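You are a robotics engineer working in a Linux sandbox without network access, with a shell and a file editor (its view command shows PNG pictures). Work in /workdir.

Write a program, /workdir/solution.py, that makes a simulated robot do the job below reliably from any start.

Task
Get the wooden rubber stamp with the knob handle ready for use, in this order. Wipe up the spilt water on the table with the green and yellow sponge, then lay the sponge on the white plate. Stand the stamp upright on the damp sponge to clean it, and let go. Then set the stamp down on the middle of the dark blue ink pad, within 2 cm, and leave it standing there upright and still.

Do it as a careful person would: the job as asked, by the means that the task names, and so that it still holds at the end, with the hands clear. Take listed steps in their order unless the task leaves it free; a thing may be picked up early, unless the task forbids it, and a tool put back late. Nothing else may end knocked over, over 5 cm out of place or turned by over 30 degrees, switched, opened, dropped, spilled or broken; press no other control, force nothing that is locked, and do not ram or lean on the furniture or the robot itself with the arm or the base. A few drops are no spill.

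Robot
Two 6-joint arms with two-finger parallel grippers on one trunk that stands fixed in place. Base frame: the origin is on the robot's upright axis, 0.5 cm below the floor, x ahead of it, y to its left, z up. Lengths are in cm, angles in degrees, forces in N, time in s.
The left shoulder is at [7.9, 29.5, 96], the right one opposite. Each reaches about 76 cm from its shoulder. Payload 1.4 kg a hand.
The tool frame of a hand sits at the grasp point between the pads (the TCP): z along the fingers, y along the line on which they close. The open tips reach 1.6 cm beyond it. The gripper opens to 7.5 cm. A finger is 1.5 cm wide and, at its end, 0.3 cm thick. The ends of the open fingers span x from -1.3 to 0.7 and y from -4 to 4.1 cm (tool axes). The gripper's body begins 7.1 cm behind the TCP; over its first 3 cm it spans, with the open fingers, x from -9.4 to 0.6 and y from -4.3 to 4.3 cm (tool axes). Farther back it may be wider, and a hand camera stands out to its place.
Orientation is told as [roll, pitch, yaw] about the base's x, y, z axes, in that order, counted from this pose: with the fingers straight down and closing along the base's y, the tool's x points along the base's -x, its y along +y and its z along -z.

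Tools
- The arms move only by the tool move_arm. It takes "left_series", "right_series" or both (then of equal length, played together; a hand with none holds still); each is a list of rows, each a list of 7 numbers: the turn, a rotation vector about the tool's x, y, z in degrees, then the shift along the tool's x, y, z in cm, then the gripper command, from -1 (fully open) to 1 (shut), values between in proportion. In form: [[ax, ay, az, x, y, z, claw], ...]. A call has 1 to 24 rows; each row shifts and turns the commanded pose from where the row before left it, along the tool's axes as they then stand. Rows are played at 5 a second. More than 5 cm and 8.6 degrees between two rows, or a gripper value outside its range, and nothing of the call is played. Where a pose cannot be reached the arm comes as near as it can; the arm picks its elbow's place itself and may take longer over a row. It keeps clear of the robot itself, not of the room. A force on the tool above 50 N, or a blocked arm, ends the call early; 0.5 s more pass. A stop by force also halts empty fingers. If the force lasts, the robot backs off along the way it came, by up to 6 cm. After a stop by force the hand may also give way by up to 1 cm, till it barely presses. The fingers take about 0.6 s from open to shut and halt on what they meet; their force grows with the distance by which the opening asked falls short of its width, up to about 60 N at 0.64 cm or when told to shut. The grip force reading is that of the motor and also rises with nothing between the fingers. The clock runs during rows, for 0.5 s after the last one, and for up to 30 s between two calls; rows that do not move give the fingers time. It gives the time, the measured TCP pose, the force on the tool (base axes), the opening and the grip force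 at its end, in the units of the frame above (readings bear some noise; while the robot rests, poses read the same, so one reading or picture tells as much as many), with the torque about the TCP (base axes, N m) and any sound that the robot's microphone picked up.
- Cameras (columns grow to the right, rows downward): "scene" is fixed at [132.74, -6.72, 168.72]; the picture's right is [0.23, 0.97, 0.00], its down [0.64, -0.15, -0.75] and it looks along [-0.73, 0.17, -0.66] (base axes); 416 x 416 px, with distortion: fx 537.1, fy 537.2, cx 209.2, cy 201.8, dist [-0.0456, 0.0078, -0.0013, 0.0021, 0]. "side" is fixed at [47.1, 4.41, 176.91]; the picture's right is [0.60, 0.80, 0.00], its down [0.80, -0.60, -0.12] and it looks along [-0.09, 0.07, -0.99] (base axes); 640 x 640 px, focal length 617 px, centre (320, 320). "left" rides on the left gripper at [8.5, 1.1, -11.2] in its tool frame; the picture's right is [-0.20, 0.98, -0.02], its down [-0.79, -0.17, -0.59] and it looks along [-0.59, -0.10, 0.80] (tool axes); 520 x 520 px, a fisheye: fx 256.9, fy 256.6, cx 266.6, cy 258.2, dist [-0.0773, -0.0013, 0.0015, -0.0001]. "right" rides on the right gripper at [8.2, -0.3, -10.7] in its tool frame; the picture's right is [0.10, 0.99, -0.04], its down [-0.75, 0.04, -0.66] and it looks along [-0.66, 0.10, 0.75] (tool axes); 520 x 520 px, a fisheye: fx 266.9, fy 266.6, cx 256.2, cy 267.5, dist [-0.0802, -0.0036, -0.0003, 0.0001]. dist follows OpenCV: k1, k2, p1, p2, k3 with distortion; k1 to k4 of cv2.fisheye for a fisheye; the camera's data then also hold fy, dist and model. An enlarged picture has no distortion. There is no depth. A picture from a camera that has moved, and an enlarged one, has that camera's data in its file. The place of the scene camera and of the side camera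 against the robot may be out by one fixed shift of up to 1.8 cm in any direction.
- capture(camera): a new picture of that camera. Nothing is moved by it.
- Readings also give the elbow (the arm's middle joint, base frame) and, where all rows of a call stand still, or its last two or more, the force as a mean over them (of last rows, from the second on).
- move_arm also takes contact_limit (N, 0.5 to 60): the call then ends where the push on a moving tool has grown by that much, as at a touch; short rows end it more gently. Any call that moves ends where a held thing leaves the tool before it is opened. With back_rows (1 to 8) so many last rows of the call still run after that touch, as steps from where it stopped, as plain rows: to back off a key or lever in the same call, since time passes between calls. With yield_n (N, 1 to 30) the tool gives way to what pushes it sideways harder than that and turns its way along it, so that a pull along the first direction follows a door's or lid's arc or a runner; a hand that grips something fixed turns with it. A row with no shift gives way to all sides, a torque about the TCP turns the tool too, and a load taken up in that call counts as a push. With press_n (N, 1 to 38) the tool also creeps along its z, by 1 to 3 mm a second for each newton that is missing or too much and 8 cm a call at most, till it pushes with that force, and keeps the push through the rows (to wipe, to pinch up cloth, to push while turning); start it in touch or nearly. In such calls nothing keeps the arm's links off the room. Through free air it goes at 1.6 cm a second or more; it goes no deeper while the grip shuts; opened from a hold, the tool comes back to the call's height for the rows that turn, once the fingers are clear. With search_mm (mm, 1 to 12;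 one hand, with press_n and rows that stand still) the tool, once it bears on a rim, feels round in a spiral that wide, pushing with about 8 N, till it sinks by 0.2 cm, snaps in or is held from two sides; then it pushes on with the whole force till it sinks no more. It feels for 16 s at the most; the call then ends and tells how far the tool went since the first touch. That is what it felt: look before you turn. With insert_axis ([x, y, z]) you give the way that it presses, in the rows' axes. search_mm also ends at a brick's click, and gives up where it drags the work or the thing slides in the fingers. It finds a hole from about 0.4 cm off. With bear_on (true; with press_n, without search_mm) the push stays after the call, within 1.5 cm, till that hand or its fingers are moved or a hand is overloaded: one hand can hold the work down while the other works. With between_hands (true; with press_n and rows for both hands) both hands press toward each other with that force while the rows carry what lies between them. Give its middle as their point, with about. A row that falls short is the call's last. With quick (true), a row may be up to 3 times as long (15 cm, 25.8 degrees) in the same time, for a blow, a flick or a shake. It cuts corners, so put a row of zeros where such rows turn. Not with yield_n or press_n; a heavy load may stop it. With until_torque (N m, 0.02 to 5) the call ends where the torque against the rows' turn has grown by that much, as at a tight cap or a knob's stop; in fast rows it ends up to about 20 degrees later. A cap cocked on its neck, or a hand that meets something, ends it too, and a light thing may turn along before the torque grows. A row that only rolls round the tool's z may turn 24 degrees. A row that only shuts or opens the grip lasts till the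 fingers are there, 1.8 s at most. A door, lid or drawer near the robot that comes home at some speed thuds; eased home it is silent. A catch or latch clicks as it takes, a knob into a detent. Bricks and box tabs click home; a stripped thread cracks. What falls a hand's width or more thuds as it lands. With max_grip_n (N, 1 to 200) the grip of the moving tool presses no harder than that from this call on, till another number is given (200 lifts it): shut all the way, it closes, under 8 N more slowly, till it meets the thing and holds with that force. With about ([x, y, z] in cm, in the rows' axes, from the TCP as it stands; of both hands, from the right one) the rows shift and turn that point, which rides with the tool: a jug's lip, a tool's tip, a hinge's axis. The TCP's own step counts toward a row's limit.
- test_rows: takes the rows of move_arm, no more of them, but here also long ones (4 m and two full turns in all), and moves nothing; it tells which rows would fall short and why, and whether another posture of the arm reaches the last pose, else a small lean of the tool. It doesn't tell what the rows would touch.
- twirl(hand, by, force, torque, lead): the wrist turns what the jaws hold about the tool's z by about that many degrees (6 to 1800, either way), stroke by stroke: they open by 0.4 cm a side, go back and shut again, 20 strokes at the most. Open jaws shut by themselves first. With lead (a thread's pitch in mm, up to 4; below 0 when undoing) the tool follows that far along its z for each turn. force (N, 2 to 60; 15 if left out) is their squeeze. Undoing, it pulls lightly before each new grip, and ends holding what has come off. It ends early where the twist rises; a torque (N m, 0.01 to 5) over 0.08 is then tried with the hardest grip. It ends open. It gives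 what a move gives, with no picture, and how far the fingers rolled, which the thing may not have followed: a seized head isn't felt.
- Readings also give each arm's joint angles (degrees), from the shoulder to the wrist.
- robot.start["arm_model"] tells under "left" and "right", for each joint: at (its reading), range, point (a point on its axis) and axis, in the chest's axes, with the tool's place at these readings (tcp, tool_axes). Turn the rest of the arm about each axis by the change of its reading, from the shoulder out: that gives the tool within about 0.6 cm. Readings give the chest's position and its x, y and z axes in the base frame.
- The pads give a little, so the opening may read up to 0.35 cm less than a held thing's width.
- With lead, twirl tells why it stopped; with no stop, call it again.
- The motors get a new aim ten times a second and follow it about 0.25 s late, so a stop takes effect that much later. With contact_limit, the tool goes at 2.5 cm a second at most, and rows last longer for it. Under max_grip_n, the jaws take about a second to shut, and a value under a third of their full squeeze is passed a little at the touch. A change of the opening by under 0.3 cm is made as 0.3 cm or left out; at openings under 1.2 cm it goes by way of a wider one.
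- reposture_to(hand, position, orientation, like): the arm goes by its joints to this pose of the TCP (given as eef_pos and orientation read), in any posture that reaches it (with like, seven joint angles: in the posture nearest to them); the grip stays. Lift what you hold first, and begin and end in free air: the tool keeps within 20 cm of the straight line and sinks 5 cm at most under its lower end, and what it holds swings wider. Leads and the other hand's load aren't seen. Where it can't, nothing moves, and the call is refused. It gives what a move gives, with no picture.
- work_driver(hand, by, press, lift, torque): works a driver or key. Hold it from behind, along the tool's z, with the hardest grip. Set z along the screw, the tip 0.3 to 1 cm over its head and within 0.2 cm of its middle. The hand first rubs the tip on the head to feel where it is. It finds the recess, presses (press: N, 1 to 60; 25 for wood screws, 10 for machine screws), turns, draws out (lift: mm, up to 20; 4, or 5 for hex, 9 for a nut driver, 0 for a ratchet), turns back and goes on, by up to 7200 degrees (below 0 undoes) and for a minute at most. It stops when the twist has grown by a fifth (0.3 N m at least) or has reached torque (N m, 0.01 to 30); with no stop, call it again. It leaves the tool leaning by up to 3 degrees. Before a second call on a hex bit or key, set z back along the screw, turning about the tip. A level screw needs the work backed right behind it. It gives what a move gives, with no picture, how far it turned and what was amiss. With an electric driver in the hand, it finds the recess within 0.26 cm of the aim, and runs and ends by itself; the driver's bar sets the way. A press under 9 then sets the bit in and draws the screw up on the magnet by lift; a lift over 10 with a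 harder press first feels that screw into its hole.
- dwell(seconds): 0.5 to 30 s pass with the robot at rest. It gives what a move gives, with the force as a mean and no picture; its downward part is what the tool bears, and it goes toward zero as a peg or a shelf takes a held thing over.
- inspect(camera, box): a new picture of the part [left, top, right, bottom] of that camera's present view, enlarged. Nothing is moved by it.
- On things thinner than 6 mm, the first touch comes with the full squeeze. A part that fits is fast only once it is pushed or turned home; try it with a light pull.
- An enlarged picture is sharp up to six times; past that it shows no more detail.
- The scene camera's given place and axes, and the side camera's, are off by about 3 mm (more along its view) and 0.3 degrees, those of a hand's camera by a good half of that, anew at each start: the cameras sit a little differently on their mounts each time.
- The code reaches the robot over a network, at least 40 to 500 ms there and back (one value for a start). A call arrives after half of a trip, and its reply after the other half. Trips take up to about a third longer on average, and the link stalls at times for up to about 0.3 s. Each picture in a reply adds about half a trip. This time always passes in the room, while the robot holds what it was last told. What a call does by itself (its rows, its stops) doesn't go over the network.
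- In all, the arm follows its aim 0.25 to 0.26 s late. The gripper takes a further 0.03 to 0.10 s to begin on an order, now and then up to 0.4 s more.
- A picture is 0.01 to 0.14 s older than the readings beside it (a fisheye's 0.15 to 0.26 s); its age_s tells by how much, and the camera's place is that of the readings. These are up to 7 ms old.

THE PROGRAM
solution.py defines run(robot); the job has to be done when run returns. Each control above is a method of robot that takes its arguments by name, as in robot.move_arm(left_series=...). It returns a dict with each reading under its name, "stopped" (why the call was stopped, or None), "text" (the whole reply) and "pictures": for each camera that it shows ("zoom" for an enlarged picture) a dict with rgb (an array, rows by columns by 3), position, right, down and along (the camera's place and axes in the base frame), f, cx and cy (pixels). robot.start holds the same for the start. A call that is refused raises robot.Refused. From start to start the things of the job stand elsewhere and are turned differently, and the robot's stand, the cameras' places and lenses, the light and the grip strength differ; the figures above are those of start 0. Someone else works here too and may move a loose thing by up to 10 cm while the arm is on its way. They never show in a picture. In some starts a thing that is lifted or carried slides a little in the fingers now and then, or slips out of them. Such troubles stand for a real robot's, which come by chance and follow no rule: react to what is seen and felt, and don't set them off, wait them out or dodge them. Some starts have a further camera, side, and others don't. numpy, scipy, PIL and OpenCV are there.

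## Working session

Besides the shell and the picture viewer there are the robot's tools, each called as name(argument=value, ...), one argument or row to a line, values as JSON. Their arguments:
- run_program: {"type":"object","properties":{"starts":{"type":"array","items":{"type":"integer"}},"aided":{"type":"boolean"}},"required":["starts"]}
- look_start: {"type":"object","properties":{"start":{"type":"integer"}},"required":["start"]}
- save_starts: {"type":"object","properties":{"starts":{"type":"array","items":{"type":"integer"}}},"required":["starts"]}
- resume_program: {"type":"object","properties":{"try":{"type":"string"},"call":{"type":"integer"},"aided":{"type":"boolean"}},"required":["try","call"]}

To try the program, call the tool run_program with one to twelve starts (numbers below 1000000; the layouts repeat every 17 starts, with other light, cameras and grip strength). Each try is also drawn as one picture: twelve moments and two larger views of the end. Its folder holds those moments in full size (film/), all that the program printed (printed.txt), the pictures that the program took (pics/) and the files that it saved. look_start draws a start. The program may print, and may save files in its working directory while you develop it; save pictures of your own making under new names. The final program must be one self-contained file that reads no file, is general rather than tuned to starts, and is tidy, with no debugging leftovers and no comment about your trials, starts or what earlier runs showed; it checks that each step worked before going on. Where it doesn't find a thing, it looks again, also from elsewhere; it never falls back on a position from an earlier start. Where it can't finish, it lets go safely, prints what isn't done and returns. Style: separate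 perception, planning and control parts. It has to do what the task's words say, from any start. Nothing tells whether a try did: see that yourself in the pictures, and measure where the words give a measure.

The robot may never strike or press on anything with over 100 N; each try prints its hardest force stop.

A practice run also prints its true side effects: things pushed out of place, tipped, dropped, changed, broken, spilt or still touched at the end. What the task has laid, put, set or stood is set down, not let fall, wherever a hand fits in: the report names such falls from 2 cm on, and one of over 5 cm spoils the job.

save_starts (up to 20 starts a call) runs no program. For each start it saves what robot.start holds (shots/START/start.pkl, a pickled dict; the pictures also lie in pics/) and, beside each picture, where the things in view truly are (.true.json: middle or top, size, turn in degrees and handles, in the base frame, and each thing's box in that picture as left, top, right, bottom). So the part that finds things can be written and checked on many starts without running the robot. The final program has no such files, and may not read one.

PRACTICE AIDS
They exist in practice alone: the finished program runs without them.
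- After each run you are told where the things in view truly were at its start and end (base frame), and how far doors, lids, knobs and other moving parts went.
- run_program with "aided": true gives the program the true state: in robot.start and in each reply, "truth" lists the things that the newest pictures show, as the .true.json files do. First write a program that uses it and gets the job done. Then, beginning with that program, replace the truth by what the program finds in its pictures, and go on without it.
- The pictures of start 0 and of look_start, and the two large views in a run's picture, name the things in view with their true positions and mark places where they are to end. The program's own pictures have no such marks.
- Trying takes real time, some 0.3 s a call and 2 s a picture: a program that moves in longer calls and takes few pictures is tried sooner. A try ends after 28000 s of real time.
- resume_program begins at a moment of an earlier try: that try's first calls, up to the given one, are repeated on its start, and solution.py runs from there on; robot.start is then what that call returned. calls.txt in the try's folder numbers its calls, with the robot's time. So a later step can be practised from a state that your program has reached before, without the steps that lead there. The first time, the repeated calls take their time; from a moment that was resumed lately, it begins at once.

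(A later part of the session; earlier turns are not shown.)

```bash
cd /workdir && cat src/14_pictures.py
```

```text
# ----------------------------------------------------------------------------
# Perception: pictures and colours
# ----------------------------------------------------------------------------

# A tone is (light, red, blue): logarithms of a colour, taken against the table's colour.
TONE = np.array([[1 / 3, 1 / 3, 1 / 3], [1, -1, 0], [-0.5, -0.5, 1]], np.float32)

# For each colour: the test on a tone, and how the tone changes on entering it.
COLOURS = {
    "green": (lambda light, red, blue: red < -0.25, (-0.2, -1, 0)),
    "yellow": (lambda light, red, blue: (blue < -0.28) & (abs(red - 0.04) < 0.15), (0, 0, -1)),
    "navy": (lambda light, red, blue: (blue > 0.3) & (light < -0.4), (-0.5, 0, 0.7)),
    "brown": (lambda light, red, blue: (red > 0.12) & (red > -0.3 * blue) & (light < -0.15),
              (-0.3, 1.5, -0.3)),
    "dark": (lambda light, red, blue: (light < -0.6) & (red > -0.05), (-1, 0, 0)),
    "white": (lambda light, red, blue: (blue > 0.05) & (light > -0.6), (1.5, 0, 3)),
}


def has_colour(colour, tone):
    return COLOURS[colour][0](*np.moveaxis(tone, -1, 0))


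def blur(image, sigma):
    return cv2.GaussianBlur(np.float32(image), (0, 0), sigma)


def disc(radius):
    return cv2.getStructuringElement(cv2.MORPH_ELLIPSE, (2 * int(round(radius)) + 1,) * 2)


def doubt(shift=0, swing=0, growth=0, lever=(0, 0, 0)):
    """Columns of likely changes: shift, rotation vector and relative growth.

    The swing is about a pivot from which the origin lies at lever.
    """
    columns = np.diag(np.r_[np.ones(3) * shift, np.ones(3) * swing, growth])
    columns[:3, 3:6] = np.cross(np.radians(columns[3:6, 3:6]), lever).T
    return columns[:, columns.any(0)]


class Estimate:
    """An uncertain pose and size, in the base frame or relative to a parent."""

    def __init__(self, pose, spread=doubt(), parent=None):
        self.scale = 1.0
        self.reset(pose, spread, parent)

    def reset(self, pose, spread=doubt(), parent=None):
        self.prior, self.size, self.spread, self.parent = pose, self.scale, spread, parent
        self.local = pose
        self.drift = np.zeros(spread.shape[1])
        self.variance = np.eye(len(self.drift))

    def nudge(self, step):
        self.drift = self.drift + step
        change = self.spread @ self.drift
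        self.local = frame(self.prior[:3, 3] + change[:3], turn(change[3:6]) @ self.prior[:3, :3])
        self.scale = self.size * (1 + change[6])

    @property
    def pose(self):
        return self.parent.pose @ self.local if self.parent else self.local

    @property
    def place(self):
        return self.pose[:3, 3]

    def chain(self):
        return [self] + (self.parent.chain() if self.parent else [])


class Thing(Estimate):
    """One of the job's things.

    known: it has been found; sure: its pose was confirmed, and no picture since is against it.
    """

    def __init__(self, name):
        super().__init__(np.eye(4))
        self.name, self.parts = name, SHAPES[name]
        self.points = np.vstack([part.points for part in self.parts])
        self.middle = UP * (PLATE_WELL if name == "plate" else self.points[:, 2].max()) / 2
        self.known = self.sure = False

    @property
    def centre(self):
        return apply(self.pose, self.middle)

    @property
    def top(self):
        """The middle of the surface on which it bears other things."""
        return self.centre + self.middle

    @property
    def lowest(self):
        return apply(self.pose, self.points)[:, 2].min()

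    def rests_on(self, point, radius):
        """Whether it stands level on that point, its middle within the radius."""
        tilt = tilt_of(self.pose)
        return ((tilt < 10 if self.name == "stamp" else abs(wrap(tilt, 180)) < 10)
                and abs(self.lowest - point[2]) < 1.0
                and np.linalg.norm((self.centre - point)[:2]) < radius)


def camera_pose(data):
    axes = np.column_stack([data["right"], data["down"], data["along"]])
    return frame(data["position"], Rotation.from_matrix(axes).as_matrix())


class Picture:
    """A picture with its lens and the estimate of its camera's pose."""

    def __init__(self, data, camera, wood=None):
        self.rgb = np.float32(data["rgb"])
        self.camera, self.wood = camera, wood
        self.focal = np.array([data["f"], data.get("fy", data["f"])])
        self.centre = np.array([data["cx"], data["cy"]]) - 0.5
        self.fisheye = data.get("model") == "fisheye"
        self.dist = np.asarray(data.get("dist", np.zeros(5)), float)

    @property
    def eye(self):
        return self.camera.place

    def pixels(self, points):
        x, y, z = np.moveaxis(apply(inverse(self.camera.pose), points), -1, 0)
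        if self.fisheye:
            radius = np.maximum(np.hypot(x, y), 1e-9)
            angle = np.minimum(np.arctan2(radius, z), 1.9)
            gain = angle * np.polyval([*self.dist[3::-1], 1], angle ** 2) / radius
            flat = [x * gain, y * gain]
        else:
            x, y = x / np.maximum(z, 0.1), y / np.maximum(z, 0.1)
            square = np.minimum(x * x + y * y, 1.5)
            k1, k2, p1, p2, k3 = self.dist
            gain = np.polyval([k3, k2, k1, 1], square) + 2 * (p1 * y + p2 * x)
            flat = [x * gain + p2 * square, y * gain + p1 * square]
        return np.stack(flat, -1) * self.focal + self.centre

    def rays(self, pixels):
        """Directions in the camera's axes."""
        flat = (np.reshape(pixels, (-1, 1, 2)) - self.centre) / self.focal
        lens = cv2.fisheye if self.fisheye else cv2
        flat = lens.undistortPoints(flat, np.eye(3), self.dist)[:, 0]
        return unit(np.column_stack([flat, np.ones(len(flat))]))

    def covers(self, pixels):
        size = np.array(self.rgb.shape[1::-1])
        inside = np.all((pixels > 1) & (pixels < size - 2), -1)
        if self.fisheye:
            inside &= np.linalg.norm(pixels - self.centre, axis=-1) < 0.47 * size[0]
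        return inside

    def colours(self, pixels, sigma=0):
        """The colours at a two-dimensional array of pixels."""
        return cv2.remap(blur(self.rgb, sigma) if sigma else self.rgb, np.float32(pixels), None,
                         cv2.INTER_LINEAR, borderMode=cv2.BORDER_REPLICATE)

    def tones(self, colours):
        return np.log((colours + 6) / (self.wood + 6)) @ TONE.T

    def density(self, point):
        """Pixels to a cm at that point."""
        return self.focal[0] / np.linalg.norm(point - self.eye)

    def learn_wood(self, points):
        """Takes the table's colour from points that mostly lie on bare table."""
        pixels = self.pixels(points)
        pixels = pixels[self.covers(pixels)]
        colours = self.colours(pixels[None])[0] if len(pixels) > 20 else self.rgb.reshape(-1, 3)
        colours = colours[colours.sum(1) >= 0.6 * np.percentile(colours.sum(1), 85)]
        blue = np.log(colours + 6) @ TONE[2]
        self.wood = np.median(colours[blue <= np.percentile(blue, 25) + 0.05], 0)


class Chart:
    """A level grid of square cells; rows run along x and columns along y."""

    def __init__(self, low, high, cell):
        self.low, self.cell = np.array(low[:2], float), cell
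        axes = [np.arange(a, b, cell) for a, b in zip(low[:2], high[:2])]
        self.places = np.stack(np.meshgrid(*axes, indexing="ij"), -1)

    def points(self, z):
        return np.dstack([self.places, np.full(self.places.shape[:2], z)])

    def tones(self, picture, z):
        """The picture laid onto the plane at height z, and which cells it covers."""
        points = self.points(z)
        pixels = picture.pixels(points)
        sigma = 0.25 * self.cell * picture.density(points.mean((0, 1)))
        return picture.tones(picture.colours(pixels, sigma)), picture.covers(pixels)

    def read(self, layer, points):
        cells = np.round((np.asarray(points)[..., :2] - self.low) / self.cell).astype(int)
        cells = np.clip(cells, 0, np.array(layer.shape[:2]) - 1)
        return layer[cells[..., 0], cells[..., 1]]


# ----------------------------------------------------------------------------
# Perception: outlines and fitting
# ----------------------------------------------------------------------------

class Edges:
    """The pieces of a thing's outline found in one picture.

    screens are (solid, pose, margin) that may hide it; reach is the search range in cm.
    """

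    def __init__(self, picture, thing, screens, reach):
        self.picture, self.thing = picture, thing
        pose, eye = thing.pose, picture.eye
        self.density = picture.density(pose[:3, 3])
        own_eye = apply(inverse(pose), eye) / thing.scale
        points, normals = [np.zeros((0, 3))], [np.zeros((0, 3))]
        self.whole = self.expected = 0
        for part in thing.parts:
            marks, ways = part.outline(own_eye, 0.3 if thing.name == "stamp" else 0.6)
            places = apply(pose, marks * thing.scale)
            shown = picture.covers(picture.pixels(places))
            for other in thing.parts:
                if other is not part and part.colour != "green":
                    shown &= ~other.hides(own_eye, 2 * marks - own_eye, 0.15)
            self.whole += len(marks)
            for solid, where, margin in screens:
                back = inverse(where)
                shown &= ~solid.hides(apply(back, eye), apply(back, places), margin)
            self.expected += shown.sum()
            if shown.any():
                middle = apply(pose, part.points.mean(0) * thing.scale)
                found, planes = self._search(places[shown], ways[shown] @ pose[:3, :3].T,
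                                             middle, part.colour, reach)
                points.append(marks[shown][found])
                normals.append(planes[found])
        self.points, self.normals = np.vstack(points), np.vstack(normals)
        self.noise = np.hypot(0.03, 0.35 / self.density)

    def _search(self, places, ways, middle, colour, reach):
        """Looks across the outline for the edge; gives the planes through it and the eye."""
        picture = self.picture
        pixels = picture.pixels(places)
        along = unit(picture.pixels(places + 0.05 * ways) - pixels)
        out = along[:, ::-1] * [1, -1]
        out *= np.sign(np.sum(out * (pixels - picture.pixels(middle)), 1))[:, None]
        step = max(0.6, self.density / 30)
        count = int(max(reach * self.density, 2.5) / step) + 4
        offsets = np.arange(-count, count + 1) * step
        line = pixels[:, None] + out[:, None] * offsets[:, None]
        colours = np.mean([picture.colours(line + k * step * along[:, None])
                           for k in (-1.5, 0, 1.5)], 0)
        tones = picture.tones(colours)
        level = tones @ COLOURS[colour][1]
        rise = level[:, 2:-6] - level[:, 6:-2]
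        nearness = 1 - 0.4 * abs(offsets[4:-4]) / offsets[-5]
        best = np.argmax(rise * has_colour(colour, tones[:, :-8]) * nearness, 1)
        rows = np.arange(len(best))
        window = colours[rows[:, None], best[:, None] + np.arange(9)]
        contrast = window[:, 0] - window[:, -1]
        share = (np.einsum("nkc,nc->nk", window - window[:, -1:], contrast)
                 / (np.sum(contrast ** 2, 1)[:, None] + 1))
        edge = pixels + out * (offsets[best] + (share.clip(0, 1).sum(1) - 0.5) * step)[:, None]
        found = ((level[rows, best] - level[rows, best + 8] > 0.2)
                 & has_colour(colour, tones[rows, best]) & picture.covers(edge)
                 & (best > 0) & (best < rise.shape[1] - 1))
        return found, unit(np.cross(picture.rays(edge), picture.rays(edge + along)))

    def misses(self):
        """How far, in cm, the model's outline lies from each edge."""
        view = inverse(self.picture.camera.pose) @ self.thing.pose
        return np.sum(apply(view, self.points * self.thing.scale) * self.normals, 1)

    def matched(self):
        return int(np.sum(abs(self.misses()) < 0.06 + 2 * self.noise))


def agreement(edges):
    """The share of the outline in view that lies on edges in the pictures."""
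    return sum(e.matched() for e in edges) / (sum(e.expected for e in edges) + 8)


def confirmed(edges):
    return bool(agreement(edges) > 0.45 and sum(e.matched() for e in edges) >= 25)


def adjust(edges, nodes, slack):
    """Moves the nodes so that the outlines fit the edges: a robust Gauss-Newton step."""
    edges = [e for e in edges if len(e.points) > 3]
    if not edges or not nodes:
        return
    misses = [e.misses() for e in edges]
    slopes = []
    for node in nodes:
        moves = [node in e.thing.chain() + e.picture.camera.chain() for e in edges]
        for step in 1e-3 * np.eye(len(node.drift)):
            node.nudge(step)
            slopes.append(np.concatenate([1e3 * (e.misses() - old) if moved else 0 * old
                                          for e, old, moved in zip(edges, misses, moves)]))
            node.nudge(-step)
    slopes, misses = np.array(slopes), np.concatenate(misses)
    noise = np.concatenate([np.full(len(e.points), e.noise) for e in edges])
    drift = np.concatenate([node.drift for node in nodes])
    step = np.zeros(len(drift))
    for width in (slack, slack / 2, slack / 4, slack / 8):
        outlying = (misses + step @ slopes) / (1.5 * noise + width)
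        weighted = slopes / ((2 * noise) ** 2 * (1 + outlying ** 2))
        variance = np.linalg.inv(weighted @ slopes.T + np.eye(len(step)))
        step = -variance @ (weighted @ misses + drift)
    first = 0
    for node in nodes:
        own = slice(first, first + len(node.drift))
        node.nudge(step[own])
        node.variance, first = variance[own, own], own.stop
```

```bash
cd /workdir && cat src/16_world.py; cat dev/debug_tail.py
```

```text
# ----------------------------------------------------------------------------
# Perception: the arms, the things and the table
# ----------------------------------------------------------------------------

SIDES = ("left", "right")
FINGERS_DOWN = np.diag([-1.0, 1.0, -1.0])
ZONE = Chart((10, -65), (95, 65), 0.5)

# For each thing: its telling colour, that colour's height, and a radius that the colour
# fills and one that it stays within.
MARKS = {"plate": ("white", 1.9, 8.3, 9.5), "pad": ("navy", 1.0, 4.7, 6.5),
         "sponge": ("green", 3.0, 4.4, 6.2), "stamp": ("brown", 1.6, 2.4, 4.5)}


class Arm:
    """What is known of an arm. Its readings are off by joint offsets and a shift of its base;
    both are learnt from the hand camera."""

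    FIRST_DOUBT = np.array([1.0, 1.5, 1.5, 2.5, 2.5, 2.5, 1.0, 1.0, 1.0])
    FRESH_DOUBT = np.array([0.1, 0.15, 0.2, 0.35, 0.35, 0.35, 0.08, 0.08, 0.1])

    def __init__(self, side, start):
        self.side = side
        chest = frame(start["chest position"], np.transpose(start["chest axes"]))
        self.kinematics = Kinematics(start["arm_model"][side], chest)
        self.error = np.zeros(9)
        self.hand = Estimate(np.eye(4))
        self.take_readings(start)
        mount = inverse(self.read_pose) @ camera_pose(start["pictures"][side])
        self.camera = Estimate(mount, parent=self.hand)
        self.housing = apply(mount, grid((-1.2, 1.2), (-1.2, 1.2), (-2.3, 0)))
        # At the start the TCP is within about a centimetre of its reading.
        variance, slopes = np.diag(self.FIRST_DOUBT ** 2), self._slopes()[:3]
        gain = variance @ slopes.T @ np.linalg.inv(slopes @ variance @ slopes.T + np.eye(3))
        self.variance = variance - gain @ slopes @ variance

    def take_readings(self, reply):
        def own(name):
            return np.array(reply[f"{self.side}_{name}"], float)

        axes = Rotation.from_euler("xyz", own("orientation"), degrees=True).as_matrix()
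        self.read_pose = frame(own("eef_pos"), axes @ FINGERS_DOWN)
        self.angles = own("joint angles")[Kinematics.JOINTS]
        self.opening = float(own("opening"))
        self.squeeze = float(own("finger_force"))
        self.hand.reset(self.pose_at(self.angles))

    def pose_at(self, angles):
        return shifted(self.kinematics.forward(angles + self.error[:6])[0], self.error[6:])

    def solve(self, poses):
        """Joint readings that bring the hand to these true poses, and the degrees to spare."""
        return self.kinematics.solve(frame(-self.error[6:]) @ np.asarray(poses), self.error[:6])

    def spine(self, angles):
        """Points along the arm, from its foot to the wrist's outer motor."""
        _, places, axes = self.kinematics.forward(angles + self.error[:6])
        crossing = places[5] + axes[5] * ((places[4] - places[5]) @ axes[5])
        motor = crossing + 6 * unit(places[4] - crossing)
        return np.vstack([places[0] - 5 * UP, places[1:4], crossing, motor]) + self.error[6:]

    def screens(self, angles, with_camera=True):
        pose, spine = self.pose_at(angles), self.spine(angles)
        screens = [(link_shape(a, b, 4.8), np.eye(4), 0.3) for a, b in zip(spine, spine[1:])]
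        if with_camera:
            stalk = Solid(self.housing, grid([-2], (-0.5, 0.5), (-12.5, -11.5)))
            screens += [(solid, pose, 0.6) for solid in self.gripper() + [stalk]]
        return screens

    def gripper(self):
        return gripper_shape(round(max(self.opening, 0), 1))

    def _slopes(self):
        """How the hand's place and turn change with each error."""
        pose, places, axes = self.kinematics.forward(self.angles + self.error[:6])
        return np.block([[np.radians(np.cross(axes, pose[:3, 3] - places)).T, np.eye(3)],
                         [axes.T, np.zeros((3, 3))]])

    def loosen(self):
        self.variance = self.variance + np.diag(self.FRESH_DOUBT ** 2)
        slopes = self._slopes()
        spread = np.linalg.cholesky(slopes @ self.variance @ slopes.T)
        self.hand.reset(self.pose_at(self.angles), np.vstack([spread, np.zeros(6)]))

    def learn(self):
        gain = self.variance @ self._slopes().T @ np.linalg.inv(self.hand.spread[:6]).T
        self.error = self.error + gain @ self.hand.drift
        self.variance = self.variance - gain @ (np.eye(6) - self.hand.variance) @ gain.T
        self.hand.reset(self.pose_at(self.angles))

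    @property
    def calibrated(self):
        slopes = self._slopes()[3:]
        return np.trace(slopes @ self.variance @ slopes.T) < 2.0


class World:
    """Where everything is, kept up to date from pictures."""

    def __init__(self, start):
        self.arms = {side: Arm(side, start) for side in SIDES}
        self.cameras = {name: self.arms[name].camera if name in SIDES
                        else Estimate(camera_pose(data))
                        for name, data in start["pictures"].items()}
        self.fixed = [name for name in self.cameras if name not in SIDES]
        self.things = {name: Thing(name) for name in MARKS}
        self.table = TABLE_HEIGHT
        self.bare = np.linalg.norm(ZONE.places - (50, 0), axis=-1) < 25
        self.clutter = np.full(self.bare.shape, 99.0)  # distance from what isn't bare table
        self.outside = np.zeros(self.bare.shape)  # distance from the area among the things
        self.cover = {}

    def picture(self, name, data, wood=None):
        picture = Picture(data, self.cameras[name], wood)
        if wood is None:
            picture.learn_wood(ZONE.points(self.table)[self.bare][::3])
        return picture

    def standing(self):
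        return [t for t in self.things.values() if t.known and t.parent is None]

    def robot_screens(self, picture):
        if picture not in self.cover:
            self.cover[picture] = [(solid, np.eye(4), 1.0) for solid in TRUNK] + [
                screen for arm in self.arms.values()
                for screen in arm.screens(arm.angles, arm.camera is not picture.camera)]
        return self.cover[picture] + [
            (solid, arm.hand.pose, 0.3) for arm in self.arms.values()
            if arm.camera is picture.camera for solid in arm.gripper()]

    def screens(self, picture, thing=None, margin=0.25):
        """What may hide the thing, or the table, in this picture."""
        others = [t for t in self.things.values()
                  if t.known and t is not thing and (thing is None or t.name != "plate")]
        if thing is not None and thing.name == "stamp":
            others = [t for t in others if apply(t.pose, t.points)[:, 2].max() > thing.place[2] + 1]
        return self.robot_screens(picture) + [(part, t.pose, margin)
                                              for t in others for part in t.parts]

    def fit(self, pictures, things, nodes, reaches):
        """Adjusts the nodes over narrowing search ranges; gives the last edges."""
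        for reach in reaches:
            edges = [Edges(p, t, self.screens(p, t), reach) for p in pictures for t in things]
            adjust(edges, nodes, reach)
        return edges

    def ground(self, name, point):
        """The height of what lies under a thing of this name at that point."""
        height = self.table
        for other in self.standing():
            if list(MARKS).index(other.name) < list(MARKS).index(name) and name != "pad":
                x, y, _ = abs(apply(inverse(other.pose), [*point[:2], other.place[2]]))
                half = other.points.max(0)
                if np.hypot(x, y) < half[0] if other.name == "plate" else (
                        x < half[0] and y < half[1]):
                    height = max(height, other.top[2])
        return height

    def stand(self, thing, pose):
        """Takes the thing to be resting at about this pose."""
        ground = self.ground(thing.name, pose[:3, 3])
        flat = level([*apply(pose, thing.middle)[:2], ground], yaw_of(pose))
        lean = 2 if thing.name == "sponge" else 8
        if thing.name in ("sponge", "stamp") and (tilt_of(pose) > 4 or pose[2, 3] > ground + 0.5):
            thing.reset(pose, doubt((1, 1, 0.3), (lean, lean, 15)))
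        elif ground > self.table:
            thing.reset(flat, doubt((1, 1, 0.1), (lean / 2, lean / 2, 15)))
        else:
            thing.reset(flat, doubt((1, 1, 0), (0, 0, 0 if thing.name == "plate" else 15),
                                    0 if thing.known else 0.02))

    def release(self, thing):
        """Takes the thing to have come to rest under where it was held, until it is seen."""
        fall = thing.lowest - self.ground(thing.name, thing.centre)
        self.stand(thing, shifted(thing.pose, -fall * UP))
        thing.sure = False

    def hold(self, thing, arm, local):
        """Takes the thing to be in the hand at about this pose."""
        swing = (2, 8, 2) if thing.name == "sponge" else (6, 12, 6)
        thing.reset(local, doubt((0.5, 0.15, 0.5), swing, lever=local[:3, 3]), arm.hand)

    def sightings(self, name, picture):
        """Up to three points at which the picture shows the thing's colour in the right size."""
        colour, height, inner, outer = MARKS[name]
        tones, covered = ZONE.tones(picture, self.table + height)
        mask = has_colour(colour, tones)
        if name == "sponge":
            mask |= has_colour("yellow", tones)
        if name == "stamp":
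            mask &= tones[..., 2] < -0.13
        span = np.arange(-outer - 1.5, outer + 1.6, ZONE.cell)
        radius = np.hypot(*np.meshgrid(span, span))
        core, rim = radius < inner, (radius > outer) & (radius < outer + 1.5)
        score = cv2.filter2D(np.float32(mask & covered), -1, core / core.sum() - rim / rim.sum())
        points = ZONE.points(self.table + height)
        for _ in range(3):
            best = np.unravel_index(score.argmax(), score.shape)
            if score[best] < 0.25:
                return
            yield points[best]
            score[np.linalg.norm(points - points[best], axis=-1) < outer] = 0

    def guesses(self, thing, picture, stances):
        """Resting poses of the thing that would explain the sightings in a picture."""
        levels = {self.table} | {t.top[2] for t in self.standing() if t.name != "stamp"}
        mark = thing.parts[0].points.mean(0)
        for sighting in self.sightings(thing.name, picture):
            ray = sighting - picture.eye
            for height in levels:
                point = sighting + ray * (height - self.table) / ray[2]
                if abs(self.ground(thing.name, point) - height) > 0.01:
                    continue
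                for stance, yaw in product(stances, range(0, 180, 180 if thing.name == "plate" else 30)):
                    axes = turn([0, 0, yaw]) @ turn(stance)
                    lowest = (thing.points @ axes[2]).min()
                    yield frame([*(point - axes @ mark)[:2], height - lowest], axes)

    def search(self, thing, pictures):
        """Looks for the thing all over the table; tells whether it was found."""
        former, size = thing.pose, thing.scale
        trials = []
        for stances, picture in product((STANCES[thing.name][:1], STANCES[thing.name][1:]), pictures):
            rough = []
            for guess in self.guesses(thing, picture, stances):
                thing.scale = size
                self.stand(thing, guess)
                edges = self.fit([picture], [thing], [thing], (1.6, 1.0, 0.5))
                rough.append((agreement(edges) * edges[0].matched(), thing.pose))
            for _, pose in sorted(rough, key=lambda trial: -trial[0])[:3]:
                thing.scale = size
                self.stand(thing, pose)
                edges = self.fit(pictures, [thing], [thing], (1.0, 0.5, 0.3))
                if confirmed(edges):
                    trials.append((agreement(edges), thing.pose, thing.scale))
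            if any(trial[0] > 0.75 for trial in trials):
                break
        _, pose, thing.scale = max(trials, key=lambda trial: trial[0], default=(0, former, size))
        thing.known = thing.known or bool(trials)
        self.stand(thing, pose)
        return bool(trials)

    def follow(self, thing, pictures):
        """Finds a standing thing again: near its last place, or else anywhere."""
        former = thing.pose
        if thing.known:
            self.stand(thing, former)
            edges = self.fit(pictures, [thing], [thing], (0.8, 0.4, 0.3))
            if confirmed(edges) and agreement(edges) > 0.65:
                return
            if not confirmed(edges):
                self.stand(thing, former)
        self.search(thing, pictures)

    def follow_held(self, thing, arm, pictures):
        """Finds how a held thing sits in the fingers, between which it may slide and swing."""
        former, trials = thing.local, []
        for swing in (0, 15, -15, 30, -30, 50, -50, 70, -70, 90, -90):
            self.hold(thing, arm, frame(axes=turn([0, swing, 0])) @ former)
            edges = self.fit(pictures, [thing], [thing], (1.2, 0.8, 0.5, 0.3))
            if confirmed(edges):
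                trials.append((agreement(edges), thing.local))
                if agreement(edges) > (0.7 if thing.name == "stamp" else 0.5):
                    break
        self.hold(thing, arm, max(trials, key=lambda trial: trial[0], default=(0, former))[1])

    def update(self, pictures):
        """Brings the things, and the hands whose pictures are given, up to date."""
        self.cover = {}
        fixed = [p for p in pictures if p.camera.parent is None]
        arms = [arm for arm in self.arms.values() if any(p.camera is arm.camera for p in pictures)]
        loose = [t for t in self.things.values() if t.parent is None]
        for thing in loose:
            self.follow(thing, fixed)
        for arm in arms:
            self.align(arm, [p for p in pictures if p.camera is arm.camera])
        for thing in self.things.values():
            for arm in arms:
                if thing.parent is arm.hand:
                    self.follow_held(thing, arm, pictures)
            if arms and thing in loose:
                self.follow(thing, pictures)
        seen = []
        for thing in self.things.values():
            edges = self.fit(pictures, [thing], [], (0.3,)) if thing.known else []
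            hidden = sum(e.expected for e in edges) < 50
            thing.sure = confirmed(edges) or (thing.sure and hidden)
            seen += [thing] * confirmed(edges)
        self.fit(pictures, seen, seen + [arm.hand for arm in arms], (0.4, 0.3))
        for arm in arms:
            arm.learn()

    def align(self, arm, pictures):
        """Finds the hand's true pose from the standing things in its own camera."""
        reaches = (1.0, 0.5, 0.3) if arm.calibrated else (3, 2, 1, 0.5, 0.3)
        arm.loosen()
        hand, trials = arm.hand, [(0, np.zeros(6))]
        for swing in [(0, 0, 0), *product((-1.2, 1.2), repeat=3)]:
            hand.nudge(np.r_[0, 0, 0, swing] - hand.drift)
            edges = self.fit(pictures, self.standing(), [hand], reaches)
            trials.append((sum(e.matched() for e in edges if confirmed([e])), hand.drift))
            if agreement(edges) > 0.7:
                break
        hand.reset(hand.prior, hand.spread)
        hand.nudge(max(trials, key=lambda trial: trial[0])[1])

    def calibrate(self, pictures):
        """Settles the table's height, the things' sizes and the fixed cameras' poses."""
        self.cover = {}
        table = Estimate(frame(UP * TABLE_HEIGHT), doubt((0, 0, 1.2)))
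        table.nudge((self.table - TABLE_HEIGHT) / 1.2)
        things, cameras = self.standing(), [self.cameras[name] for name in self.fixed]
        for camera in cameras:
            camera.reset(camera.pose, doubt(0.3, 0.2))
        for thing in things:
            size = thing.scale
            growth = 0.04 if thing.name == "plate" else 0.012
            thing.scale = 1.0
            thing.reset(level([*thing.place[:2], 0], yaw_of(thing.pose)),
                        doubt((2, 2, 0), (0, 0, 10), growth), table)
            thing.nudge([0, 0, 0, (size - 1) / growth])
        edges = self.fit(pictures, things, [table] + cameras + things, (1.5, 1.0, 0.5, 0.3, 0.2))
        self.table = table.place[2]
        for node in cameras + things:
            node.reset(node.pose)
        return edges

    def marks(self, pictures, chart):
        """For each picture and cell: the table's tone against that of the wood around it.

        Cells that a picture doesn't show are masked.
        """
        points, layers = chart.points(self.table), []
        for picture in pictures:
            tones, shown = chart.tones(picture, self.table)
            shown &= unit(picture.eye - points)[..., 2] > 0.35
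            for solid, pose, margin in self.screens(picture, margin=0.5):
                back = inverse(pose)
                shown[shown] = ~solid.hides(apply(back, picture.eye), apply(back, points[shown]),
                                            margin)
            tones = local_mean(tones, shown, 0.2 / chart.cell)
            wood = shown & (abs(tint(tones) + 0.02) < 0.1) & (tones[..., 0] > -0.9)
            for _ in range(3):
                excess = tones - local_mean(tones, wood, 3 / chart.cell)
                wood &= tint(excess) < 0.025
            layers.append(np.where(shown[..., None], excess, np.nan))
        return np.ma.masked_invalid(layers)

    def map_table(self, pictures):
        """Finds the bare table round the things; gives the points of the spilt water on it."""
        layers = self.marks(pictures, ZONE)
        places = np.array([t.place[:2] for t in self.standing()])
        remoteness = np.linalg.norm(ZONE.places - places.mean(0), axis=-1)
        water = find_puddle(layers.mean(0), ZONE.cell, np.exp(-(remoteness / 50) ** 2))
        foreign = (abs(tint(layers)).min(0) > 0.07).filled(False) & ~grown(water, 3)
        foreign = cv2.morphologyEx(np.uint8(foreign), cv2.MORPH_OPEN, disc(1))
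        self.clutter = distance_from(foreign) * ZONE.cell
        corners = (np.vstack([places, ZONE.places[water]]) - ZONE.low)[:, ::-1] / ZONE.cell
        among = cv2.fillConvexPoly(0 * foreign, cv2.convexHull(np.int32(corners)), 1)
        self.outside = distance_from(among) * ZONE.cell
        self.bare = (self.outside < 14) & (self.clutter > 2) & ~water
        return ZONE.points(self.table)[water]

    def water_left(self, pictures, puddle):
        """The wet points in and round the former puddle, and which of its own points are shown."""
        chart = Chart(puddle.min(0) - 9, puddle.max(0) + 9, 0.25)
        wetness = tint(self.marks(pictures, chart).mean(0))
        wet = cv2.morphologyEx(np.uint8(wetness.filled(0) > 0.025), cv2.MORPH_OPEN, disc(1))
        points = chart.points(self.table)[wet > 0]
        near = np.linalg.norm(points[:, None] - puddle, axis=-1).min(1) < 1.5
        return points[near], ~chart.read(np.ma.getmaskarray(wetness), puddle)


def tint(tones):
    """Water makes the wood bluer and less red, whatever the light."""
    return tones[..., 2] - tones[..., 1]


def local_mean(values, valid, sigma):
    return blur(values * valid[..., None], sigma) / (blur(valid, sigma)[..., None] + 1e-3)


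def grown(mask, radius):
    return cv2.dilate(np.uint8(mask), disc(radius)) > 0


def distance_from(mask):
    return np.minimum(cv2.distanceTransform(np.uint8(mask == 0), cv2.DIST_L2, 5), 500)


def patches(values, thresholds, radius):
    """The connected areas, nowhere narrower than that radius, above each of the thresholds."""
    for threshold in thresholds:
        mask = cv2.morphologyEx(np.uint8(values > threshold), cv2.MORPH_OPEN, disc(radius))
        count, labels = cv2.connectedComponents(mask)
        yield from (labels == label for label in range(1, count))


def find_puddle(excess, cell, likelihood):
    """The best even, roundish patch that is a little bluer than the wood all round it."""
    known, excess = ~np.ma.getmaskarray(excess)[..., 0], excess.filled(0)
    best, best_score = np.zeros(known.shape, bool), 0.15
    for patch in patches(tint(excess), (0.035, 0.02), 1 / cell):
        area = patch.sum() * cell ** 2
        if not 8 < area < 150:
            continue
        shore = grown(patch, 1.5 / cell) & ~grown(patch, 0.5 / cell)
        if known[shore].mean() < 0.5:
            continue
        tone = np.median(excess[patch], 0) - np.median(excess[shore & known], 0)
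        contrast = tint(tone) - np.percentile(abs(tint(excess[shore & known])), 85)
        narrow, wide = np.sqrt(np.linalg.eigvalsh(np.cov(np.nonzero(patch))))
        unevenness = np.ptp(np.percentile(excess[patch][:, 0], [10, 90]))
        score = (min(contrast, 0.06) * min(area, 25) * known[shore].mean()
                 * likelihood[patch].mean() * np.exp(-(unevenness / 0.3) ** 4))
        if tint(tone) < 0.2 and -0.4 < tone[0] < 0.2 and wide < 2.5 * narrow and score > best_score:
            best, best_score = patch, score
    return best




# ---- DEBUG TAIL (development only) ----
import pickle, time, traceback, sys
np.set_printoptions(precision=2, suppress=True, linewidth=200)
_NAMES={'sponge':'sponge','plate':'side plate','pad':'ink pad','stamp':'rubber stamp'}
class _Spy:
    def __init__(s, robot):
        s.r=robot; s.Refused=robot.Refused; s.start=dict(robot.start); s.truth={}; s.clock=0
        NOSIDE=int(robot.start['pictures']['scene']['rgb'].sum())%2; print('NOSIDE',NOSIDE)
        if NOSIDE: s.start['pictures']={k:v for k,v in s.start['pictures'].items() if k!='side'}
        s.log=[('start',{},s.strip(s.start))]
    def strip(s,rep):
        for o in rep.get('truth') or []: s.truth[o['name']]=o
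        d=dict(rep); d['pictures']={k:{a:b for a,b in v.items() if a!='rgb'} for k,v in (rep.get('pictures') or {}).items()}
        return d
    def __getattr__(s,name):
        def call(**kw):
            rep=getattr(s.r,name)(**kw); s.log.append((name,kw,s.strip(rep)))
            if name=='move_arm':
                h='left' if 'left_series' in kw else 'right'
                f=sys._getframe(2); st=[]
                while f and f.f_code.co_name not in('run',): st.append(f.f_code.co_name); f=f.f_back
                hd=sys._getframe(1).f_locals['self']; aim=hd.aim
                for r in kw[h+'_series']: aim=aim@frame(r[3:6],turn(r[:3]))
                print(f"{len(s.log)-1} t{rep['clock']:.0f} {h[0]} {'>'.join(x for x in st[::-1] if x not in ('follow','persist','bring','play','<lambda>','_spy_look'))} n{len(kw[h+'_series'])} p{np.array(rep[h+'_eef_pos'])} e{np.array(rep[h+'_eef_pos'])-aim[:3,3]} T{180-tilt_of(aim):.0f} F{rep.get(h+'_mean force',rep[h+'_force'])} o{rep[h+'_opening']} g{rep[h+'_finger_force']}", rep['stopped'] or '', *[f'{k}:{v}' for k,v in rep.items() if 'sound' in k or 'hear' in k or 'short' in k])
            return rep
        return call
_look=Job.look
def _spy_look(self,hands,*a,**k):
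    t0=time.process_time(); out=_look(self,hands,*a,**k); W=self.world; tr=self.robot.truth
    def mid(t): return apply(t.pose,UP*t.points[:,2].max()/2*t.scale)
    if tr and not hasattr(self,'_off'): self._off=np.median([mid(t)-tr[_NAMES[n]]['centre'] for n,t in W.things.items() if t.known and _NAMES[n] in tr],0); print('offset',self._off,'table',W.table-self._off[2],tr['ink pad']['foot_top_z'],np.array([t.scale for t in W.things.values()]))
    line=[]
    for n,t in W.things.items():
        if not t.known: line.append(n+' ???'); continue
        E=W.fit(out,[t],[],(0.3,)); s=f"{n[:3]}{'*' if t.parent else ''}{'' if t.sure else ' UNSEEN'} {agreement(E):.2f}"
        o=tr.get(_NAMES[n]); d=mid(t)-(self._off+o['centre'] if o else 0)
        last=getattr(t,'_last',None); t._last=mid(t)
        if t.parent or last is None or np.linalg.norm(last-mid(t))>0.3 or (o and np.linalg.norm(d)>0.3): s+=f" {d.round(1)} z{apply(t.pose,t.points)[:,2].min()-W.table:.1f} tilt {tilt_of(t.pose):.0f}/{o.get('tilt','') if o else ''}"
        line.append(s)
    print(f"   look {len(self.robot.log)-1}:",' | '.join(line),f'cpu {time.process_time()-t0:.1f}')
    return out
Job.look=_spy_look
_wl=World.water_left
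def _spy_wl(self,p,w):
    o=_wl(self,p,w); print('   water left',len(o[0]),'shown',o[1].mean(),'puddle',w.mean(0),len(w)/4); return o
World.water_left=_spy_wl
_run=run
def run(robot):
    import contextlib
    with open('debug.txt','w') as f, contextlib.redirect_stdout(f):
        spy=_Spy(robot)
        try: _run(spy)
        except Exception: traceback.print_exc(file=sys.stdout)
        finally: pickle.dump(spy.log,open('log.pkl','wb'))
    L=open('debug.txt').read().splitlines()
    print(*[l[:110] for l in L[:-1] if l.startswith(('Trying','NOSIDE'))],L[-1][:4 if L[-1].startswith('Done') else 110],sep=' | ')
```

```bash
cd /workdir && cut -c1-230 runs/009_start13/debug.txt | head -70
```

```text
NOSIDE 0
13 t5 l survey>clear>park>travel><genexpr> n8 p[ 20.93  32.58 100.15] e[0.22 0.07 0.15] T22 F[1.5, -1.2, 1.7] o7.5 g0.0 
14 t8 r survey>clear>park>travel><genexpr> n13 p[ 20.81 -32.1  100.37] e[0.01 0.04 0.1 ] T24 F[0.6, 0.6, 0.7] o7.5 g0.0 
offset [ 0.72  1.19 -0.16] table 76.30268874627865 [76.2, 77.6] [0.98 0.99 1.   0.98]
   look 18: pla 0.97 [0.  0.1 0. ] z0.0 tilt 0/0 | pad 0.94 [-0.   0.   0.1] z0.0 tilt 0/0 | spo 0.97 [ 0. -0. -0.] z0.0 tilt 0/ | sta 0.95 [-0.  -0.1 -0. ] z0.0 tilt 0/0 cpu 0.5
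19 t14 r wipe>take>travel><genexpr> n17 p[36.1   2.49 85.93] e[-0.18 -0.31  0.11] T40 F[-1.8, -4.1, -0.5] o7.5 g0.2 
   look 24: pla 0.91 | pad 0.91 | spo 0.97 | sta 0.94 cpu 0.6
25 t17 r wipe>take>move><genexpr> n6 p[36.95  3.2  82.78] e[-0.09  0.29  0.46] T40 F[0.4, 3.4, 0.3] o7.5 g0.1 
   look 30: pla 0.91 | pad 0.86 | spo 0.86 | sta 0.95 cpu 0.6
31 t19 r wipe>take>creep><genexpr> n3 p[37.34  2.78 82.25] e[0.01 0.31 0.56] T40 F[-0.1, -0.6, 1.2] o7.5 g0.0 
32 t21 r wipe>take>creep><genexpr> n5 p[37.68  2.55 80.72] e[0.05 0.21 0.58] T40 F[-0.9, -0.5, 1.9] o7.5 g0.1 
33 t22 r wipe>take>creep><genexpr> n4 p[38.2   2.57 79.52] e[0.23 0.25 0.58] T40 F[-0.7, 0.0, 1.0] o7.5 g0.0 
34 t23 r wipe>take>creep><genexpr> n2 p[37.92  2.44 79.13] e[0.14 0.17 0.39] T39 F[0.3, 0.7, 2.5] o7.5 g0.0 
35 t24 r wipe>take>creep><genexpr> n2 p[37.85  2.38 79.12] e[-0.02  0.02  0.19] T40 F[-1.7, -1.7, -0.5] o7.5 g0.0 
36 t25 r wipe>take>creep><genexpr> n2 p[37.97  2.53 79.3 ] e[-0.04 -0.01  0.15] T40 F[-2.4, -2.7, 1.3] o7.5 g0.1 
37 t27 r wipe>take>grip n6 p[38.04  2.66 79.4 ] e[0.03 0.12 0.25] T40 F[-1.22, -2.22, 0.94] o4.9 g5.3 stopped in row 4 (right hand): the held thing left the tool; the commanded pose is now the measured one
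38 t28 r wipe>take>grip n2 p[38.04  2.67 79.41] e[0.   0.01 0.01] T40 F[0.63, 0.65, 0.61] o4.22 g7.8 stopped in row 1 (right hand): the held thing left the tool; the commanded pose is now the measured one
39 t29 r wipe>take>grip n2 p[38.08  2.66 79.43] e[ 0.04 -0.01  0.02] T40 F[-0.06, -0.02, 0.74] o3.92 g7.6 
40 t31 r wipe>take>lift>raise_aim n5 p[37.83  2.31 81.54] e[-0.21 -0.36 -1.39] T40 F[0.1, -0.6, -0.4] o3.9 g6.9 stopped in row 5 (right hand): the held thing left the tool; the commanded pose is now the measured one
   look 45: pla 0.94 | pad 0.82 | spo* 0.63 [ 0.1  0.2 -0.2] z1.2 tilt 7/ | sta 0.96 cpu 0.5
46 t36 r wipe>travel><genexpr> n17 p[38.96 17.33 83.49] e[-0.09 -0.1   0.51] T43 F[-7.0, -8.7, 0.8] o3.9 g6.9 
   look 51: pla 0.96 | pad 0.85 | spo* 0.66 [-0.  -0.2  0.2] z3.1 tilt 3/ | sta 0.97 cpu 0.5
52 t39 r wipe>move><genexpr> n7 p[39.48 18.08 80.26] e[0.1  0.27 1.2 ] T40 F[-7.0, -9.1, 3.1] o3.92 g7.1 
53 t42 r wipe>move><genexpr> n12 p[31.82 23.23 80.32] e[1.12 0.43 1.26] T40 F[-1.4, -7.7, 2.4] o3.92 g7.7 
54 t45 r wipe>move><genexpr> n12 p[39.17 18.63 80.4 ] e[-0.21  0.82  1.34] T40 F[-4.6, -4.6, 1.2] o3.92 g6.9 
55 t48 r wipe>move><genexpr> n12 p[32.12 23.22 80.27] e[1.42 0.42 1.21] T40 F[2.7, 1.6, 1.3] o3.92 g7.9 
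56 t51 r wipe>move><genexpr> n11 p[39.12 18.65 80.37] e[-0.26  0.84  1.31] T40 F[-5.4, -6.2, 2.1] o3.92 g7.2 
57 t52 r wipe>lift>raise_aim n6 p[38.86 17.61 82.01] e[-0.52 -0.2  -1.81] T40 F[0.7, -0.8, -2.3] o3.9 g7.0 stopped in row 6 (right hand): the held thing left the tool; the commanded pose is now the measured one
   look 62: pla 0.96 | pad 0.83 | spo* 0.68 [-0.  -0.3  0.3] z1.7 tilt 1/ | sta 0.96 cpu 0.5
63 t57 r wipe>carry>travel><genexpr> n14 p[52.1   3.19 83.67] e[-0.29 -0.02 -0.52] T39 F[1.6, 0.9, -1.6] o3.9 g7.0 
64 t60 r wipe>carry>travel><genexpr> n14 p[ 65.82 -11.25  83.78] e[-0.09  0.21  0.43] T40 F[-9.1, -2.6, 0.3] o3.9 g6.9 
   look 70: pla 0.91 | pad 0.83 | spo* 0.67 [-0.   0.1 -0.1] z3.3 tilt 4/ | sta 0.96 cpu 0.6
   water left 261 shown 1.0 puddle [36.36 20.44 76.14] 38.75
71 t65 r wipe>travel><genexpr> n13 p[53.09  2.78 83.11] e[-0.   -0.29 -0.87] T41 F[6.1, 3.9, -1.8] o3.9 g6.9 
72 t68 r wipe>travel><genexpr> n13 p[39.94 17.39 83.05] e[ 0.01 -0.23  0.3 ] T41 F[-3.4, -5.4, 0.6] o3.9 g6.9 
   look 77: pla 0.96 | pad 0.85 | spo* 0.64 [ 0.  -0.2  0.1] z2.5 tilt 4/ | sta 0.96 cpu 0.5
78 t71 r wipe>move><genexpr> n6 p[39.78 18.08 80.31] e[0.09 0.12 1.1 ] T40 F[-4.9, -4.3, 3.0] o3.92 g7.2 
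79 t74 r wipe>move><genexpr> n14 p[30.45 24.1  80.44] e[0.92 0.33 1.23] T40 F[-1.7, -5.2, 1.0] o3.92 g7.6 
80 t78 r wipe>move><genexpr> n13 p[39.39 18.74 80.36] e[-0.3   0.78  1.15] T40 F[-4.8, -5.3, 1.9] o3.92 g7.5 
81 t81 r wipe>move><genexpr> n13 p[30.78 24.13 80.37] e[1.25 0.36 1.16] T40 F[1.8, -1.9, 2.0] o3.92 g7.4 
82 t84 r wipe>move><genexpr> n13 p[39.54 18.73 80.39] e[-0.15  0.77  1.18] T40 F[-5.4, -4.7, 1.8] o3.92 g7.5 
83 t86 r wipe>lift>raise_aim n6 p[39.09 17.88 81.82] e[-0.6  -0.08 -2.07] T40 F[0.0, -0.5, -1.0] o3.9 g7.4 stopped in row 6 (right hand): the held thing left the tool; the commanded pose is now the measured one
84 t88 r wipe>lift>raise_aim n4 p[38.89 17.58 82.59] e[-0.2 -0.3 -1.3] T39 F[2.3, 3.5, -4.2] o3.9 g6.6 
   look 89: pla 0.96 | pad 0.88 | spo* 0.66 [-0.  -0.2  0.2] z2.2 tilt 3/ | sta 0.96 cpu 0.6
90 t92 r wipe>carry>travel><genexpr> n14 p[52.12  2.94 83.62] e[-0.37 -0.1  -0.73] T39 F[3.3, 1.8, -0.9] o3.9 g7.1 
91 t96 r wipe>carry>travel><genexpr> n14 p[ 65.8  -11.27  83.86] e[0.01 0.15 0.56] T40 F[-11.5, -2.8, -0.1] o3.9 g6.8 
   look 97: pla 0.92 | pad 0.83 | spo* 0.67 [-0.   0.1 -0.3] z3.4 tilt 4/ | sta 0.96 cpu 0.7
   water left 245 shown 1.0 puddle [36.36 20.44 76.14] 38.75
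98 t100 r wipe>travel><genexpr> n14 p[56.76  5.96 82.96] e[-0.05 -0.43 -1.06] T41 F[8.7, 5.1, -1.1] o3.9 g7.0 
99 t104 r wipe>travel><genexpr> n14 p[40.18 17.17 81.84] e[ 0.08 -0.38 -0.92] T41 F[3.8, 4.9, -1.1] o3.9 g6.9 
   look 104: pla 0.95 | pad 0.79 | spo* 0.63 [-0.  -0.1  0.3] z1.4 tilt 3/ | sta 0.97 cpu 0.8
105 t107 r wipe>move><genexpr> n5 p[40.12 18.   80.34] e[0.18 0.03 1.06] T40 F[-4.1, -4.3, 2.8] o3.92 g7.2 
106 t110 r wipe>move><genexpr> n14 p[30.65 24.15 80.43] e[1.12 0.21 1.15] T40 F[-0.2, -4.3, 2.5] o3.92 g7.9 
107 t113 r wipe>move><genexpr> n13 p[39.93 18.6  80.42] e[-0.01  0.63  1.14] T40 F[-5.9, -6.7, 2.6] o3.92 g6.6 
108 t117 r wipe>move><genexpr> n14 p[30.57 24.18 80.45] e[1.04 0.24 1.17] T40 F[-4.1, -8.6, 2.3] o3.92 g7.0 
109 t120 r wipe>move><genexpr> n14 p[39.94 18.48 80.41] e[0.   0.51 1.13] T40 F[-7.5, -9.0, 2.8] o3.92 g7.1 
110 t122 r wipe>lift>raise_aim n6 p[39.42 17.72 81.51] e[-0.52 -0.25 -2.5 ] T40 F[-0.9, -0.3, 0.0] o3.9 g6.8 stopped in row 5 (right hand): the held thing left the tool; the commanded pose is now the measured one
111 t123 r wipe>lift>raise_aim n4 p[39.16 17.35 82.69] e[-0.26 -0.37 -1.25] T39 F[-0.5, 0.2, -3.4] o3.9 g6.5 
   look 116: pla 0.96 | pad 0.88 | spo* 0.68 [ 0.  -0.2  0.2] z2.2 tilt 2/ | sta 0.96 cpu 0.6
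117 t128 r wipe>carry>travel><genexpr> n13 p[52.31  2.69 83.69] e[-0.37 -0.21 -0.74] T39 F[-2.7, -2.2, -1.7] o3.9 g6.6 
118 t131 r wipe>carry>travel><genexpr> n13 p[ 65.77 -11.25  84.01] e[-0.09  0.26  0.63] T40 F[-10.4, -2.3, 0.0] o3.9 g7.0 
   look 124: pla 0.94 | pad 0.84 | spo* 0.66 [-0.1  0.1 -0.2] z3.6 tilt 3/ | sta 0.96 cpu 0.7
   water left 223 shown 1.0 puddle [36.36 20.44 76.14] 38.75
125 t136 r wipe>travel><genexpr> n13 p[52.86  2.91 83.33] e[-0.08 -0.38 -0.75] T41 F[8.7, 6.1, -2.0] o3.9 g6.2 
126 t139 r wipe>travel><genexpr> n13 p[40.   17.69 83.23] e[ 0.26 -0.24  0.51] T41 F[1.3, -0.1, -0.7] o3.9 g6.8 
   look 131: pla 0.95 | pad 0.87 | spo* 0.64 [-0.  -0.1  0.2] z2.7 tilt 3/ | sta 0.96 cpu 0.5
132 t142 r wipe>move><genexpr> n7 p[39.64 18.28 80.33] e[ 0.15 -0.02  1.09] T40 F[-5.2, -5.1, 2.4] o3.92 g7.1 
133 t145 r wipe>move><genexpr> n14 p[30.78 24.25 80.34] e[1.29 0.24 1.1 ] T40 F[-0.3, -4.1, 3.0] o3.92 g7.3 
134 t149 r wipe>move><genexpr> n13 p[39.41 18.97 80.41] e[-0.08  0.67  1.17] T40 F[-4.7, -3.9, 1.8] o3.92 g7.2 
135 t152 r wipe>move><genexpr> n13 p[30.75 24.24 80.37] e[1.26 0.23 1.13] T40 F[0.2, -1.8, 2.3] o3.92 g7.4 
```

```bash
cd /workdir && grep -n "water left" runs/009_start13/debug.txt; ls runs/009_start13 runs/009_start13/pics | head -30; cat dev/rl.py; python3 dev/rl.py 9_13 3 500 47-51 65-67
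```

```text
33:   water left 261 shown 1.0 puddle [36.36 20.44 76.14] 38.75
48:   water left 245 shown 1.0 puddle [36.36 20.44 76.14] 38.75
63:   water left 223 shown 1.0 puddle [36.36 20.44 76.14] 38.75
79:   water left 222 shown 1.0 puddle [36.36 20.44 76.14] 38.75
94:   water left 196 shown 1.0 puddle [36.36 20.44 76.14] 38.75
108:   water left 219 shown 1.0 puddle [36.36 20.44 76.14] 38.75
123:   water left 190 shown 1.0 puddle [36.36 20.44 76.14] 38.75
138:   water left 192 shown 1.0 puddle [36.36 20.44 76.14] 38.75
153:   water left 192 shown 1.0 puddle [36.36 20.44 76.14] 38.75
167:   water left 164 shown 1.0 puddle [36.36 20.44 76.14] 38.75
runs/009_start13:
calls.txt
debug.txt
film
film.png
log.pkl
pics
printed.txt
solution.py

runs/009_start13/pics:
000_left.json
000_left.png
000_right.json
000_right.png
000_scene.json
000_scene.png
000_side.json
000_side.png
001_scene.json
001_scene.png
002_right.json
002_right.png
003_left.json
003_left.png
004_side.json
004_side.png
005_zoom.json
005_zoom.png
006_zoom.json
"""run log helpers: python3 dev/rl.py RUN cols size call call ... -> pics/m.png"""
import pickle,glob,sys,cv2,os
def rundir(r):
    a=str(r).split('_'); return glob.glob(f'/workdir/runs/{int(a[0]):03d}_start'+(a[1] if a[1:] else '*'))[0]
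def readlog(r,rgb=True):
    d=rundir(r); L=pickle.load(open(d+'/log.pkl','rb'))
    files=sorted((f for f in glob.glob(d+'/pics/*.png') if not os.path.basename(f).startswith('000_')),key=lambda f:int(os.path.basename(f).split('_')[0]))
    for k,(n,kw,rep) in enumerate(L):
        for c,p in rep['pictures'].items():
            p['file']=f'{d}/pics/000_{c}.png' if k==0 else files.pop(0)
            assert p['file'].endswith(c+'.png')
            if rgb: p['rgb']=cv2.imread(p['file'])[:,:,::-1].copy()
    return L
if __name__=='__main__':
    from mont import mont
    L=readlog(sys.argv[1],False); ims=[];lab=[]
    for a in sys.argv[4:]:
        for k in (range(int(a.split('-')[0]),int(a.split('-')[1])+1) if '-' in a else [int(a)]):
            for c,p in L[k][2]['pictures'].items(): ims.append(cv2.imread(p['file'])); lab.append(f'{k} {c}')
    mont(ims,'/workdir/pics/m.png',int(sys.argv[2]),int(sys.argv[3]),lab); print(len(ims),ims[0].shape)
8 (416, 416, 3)
```

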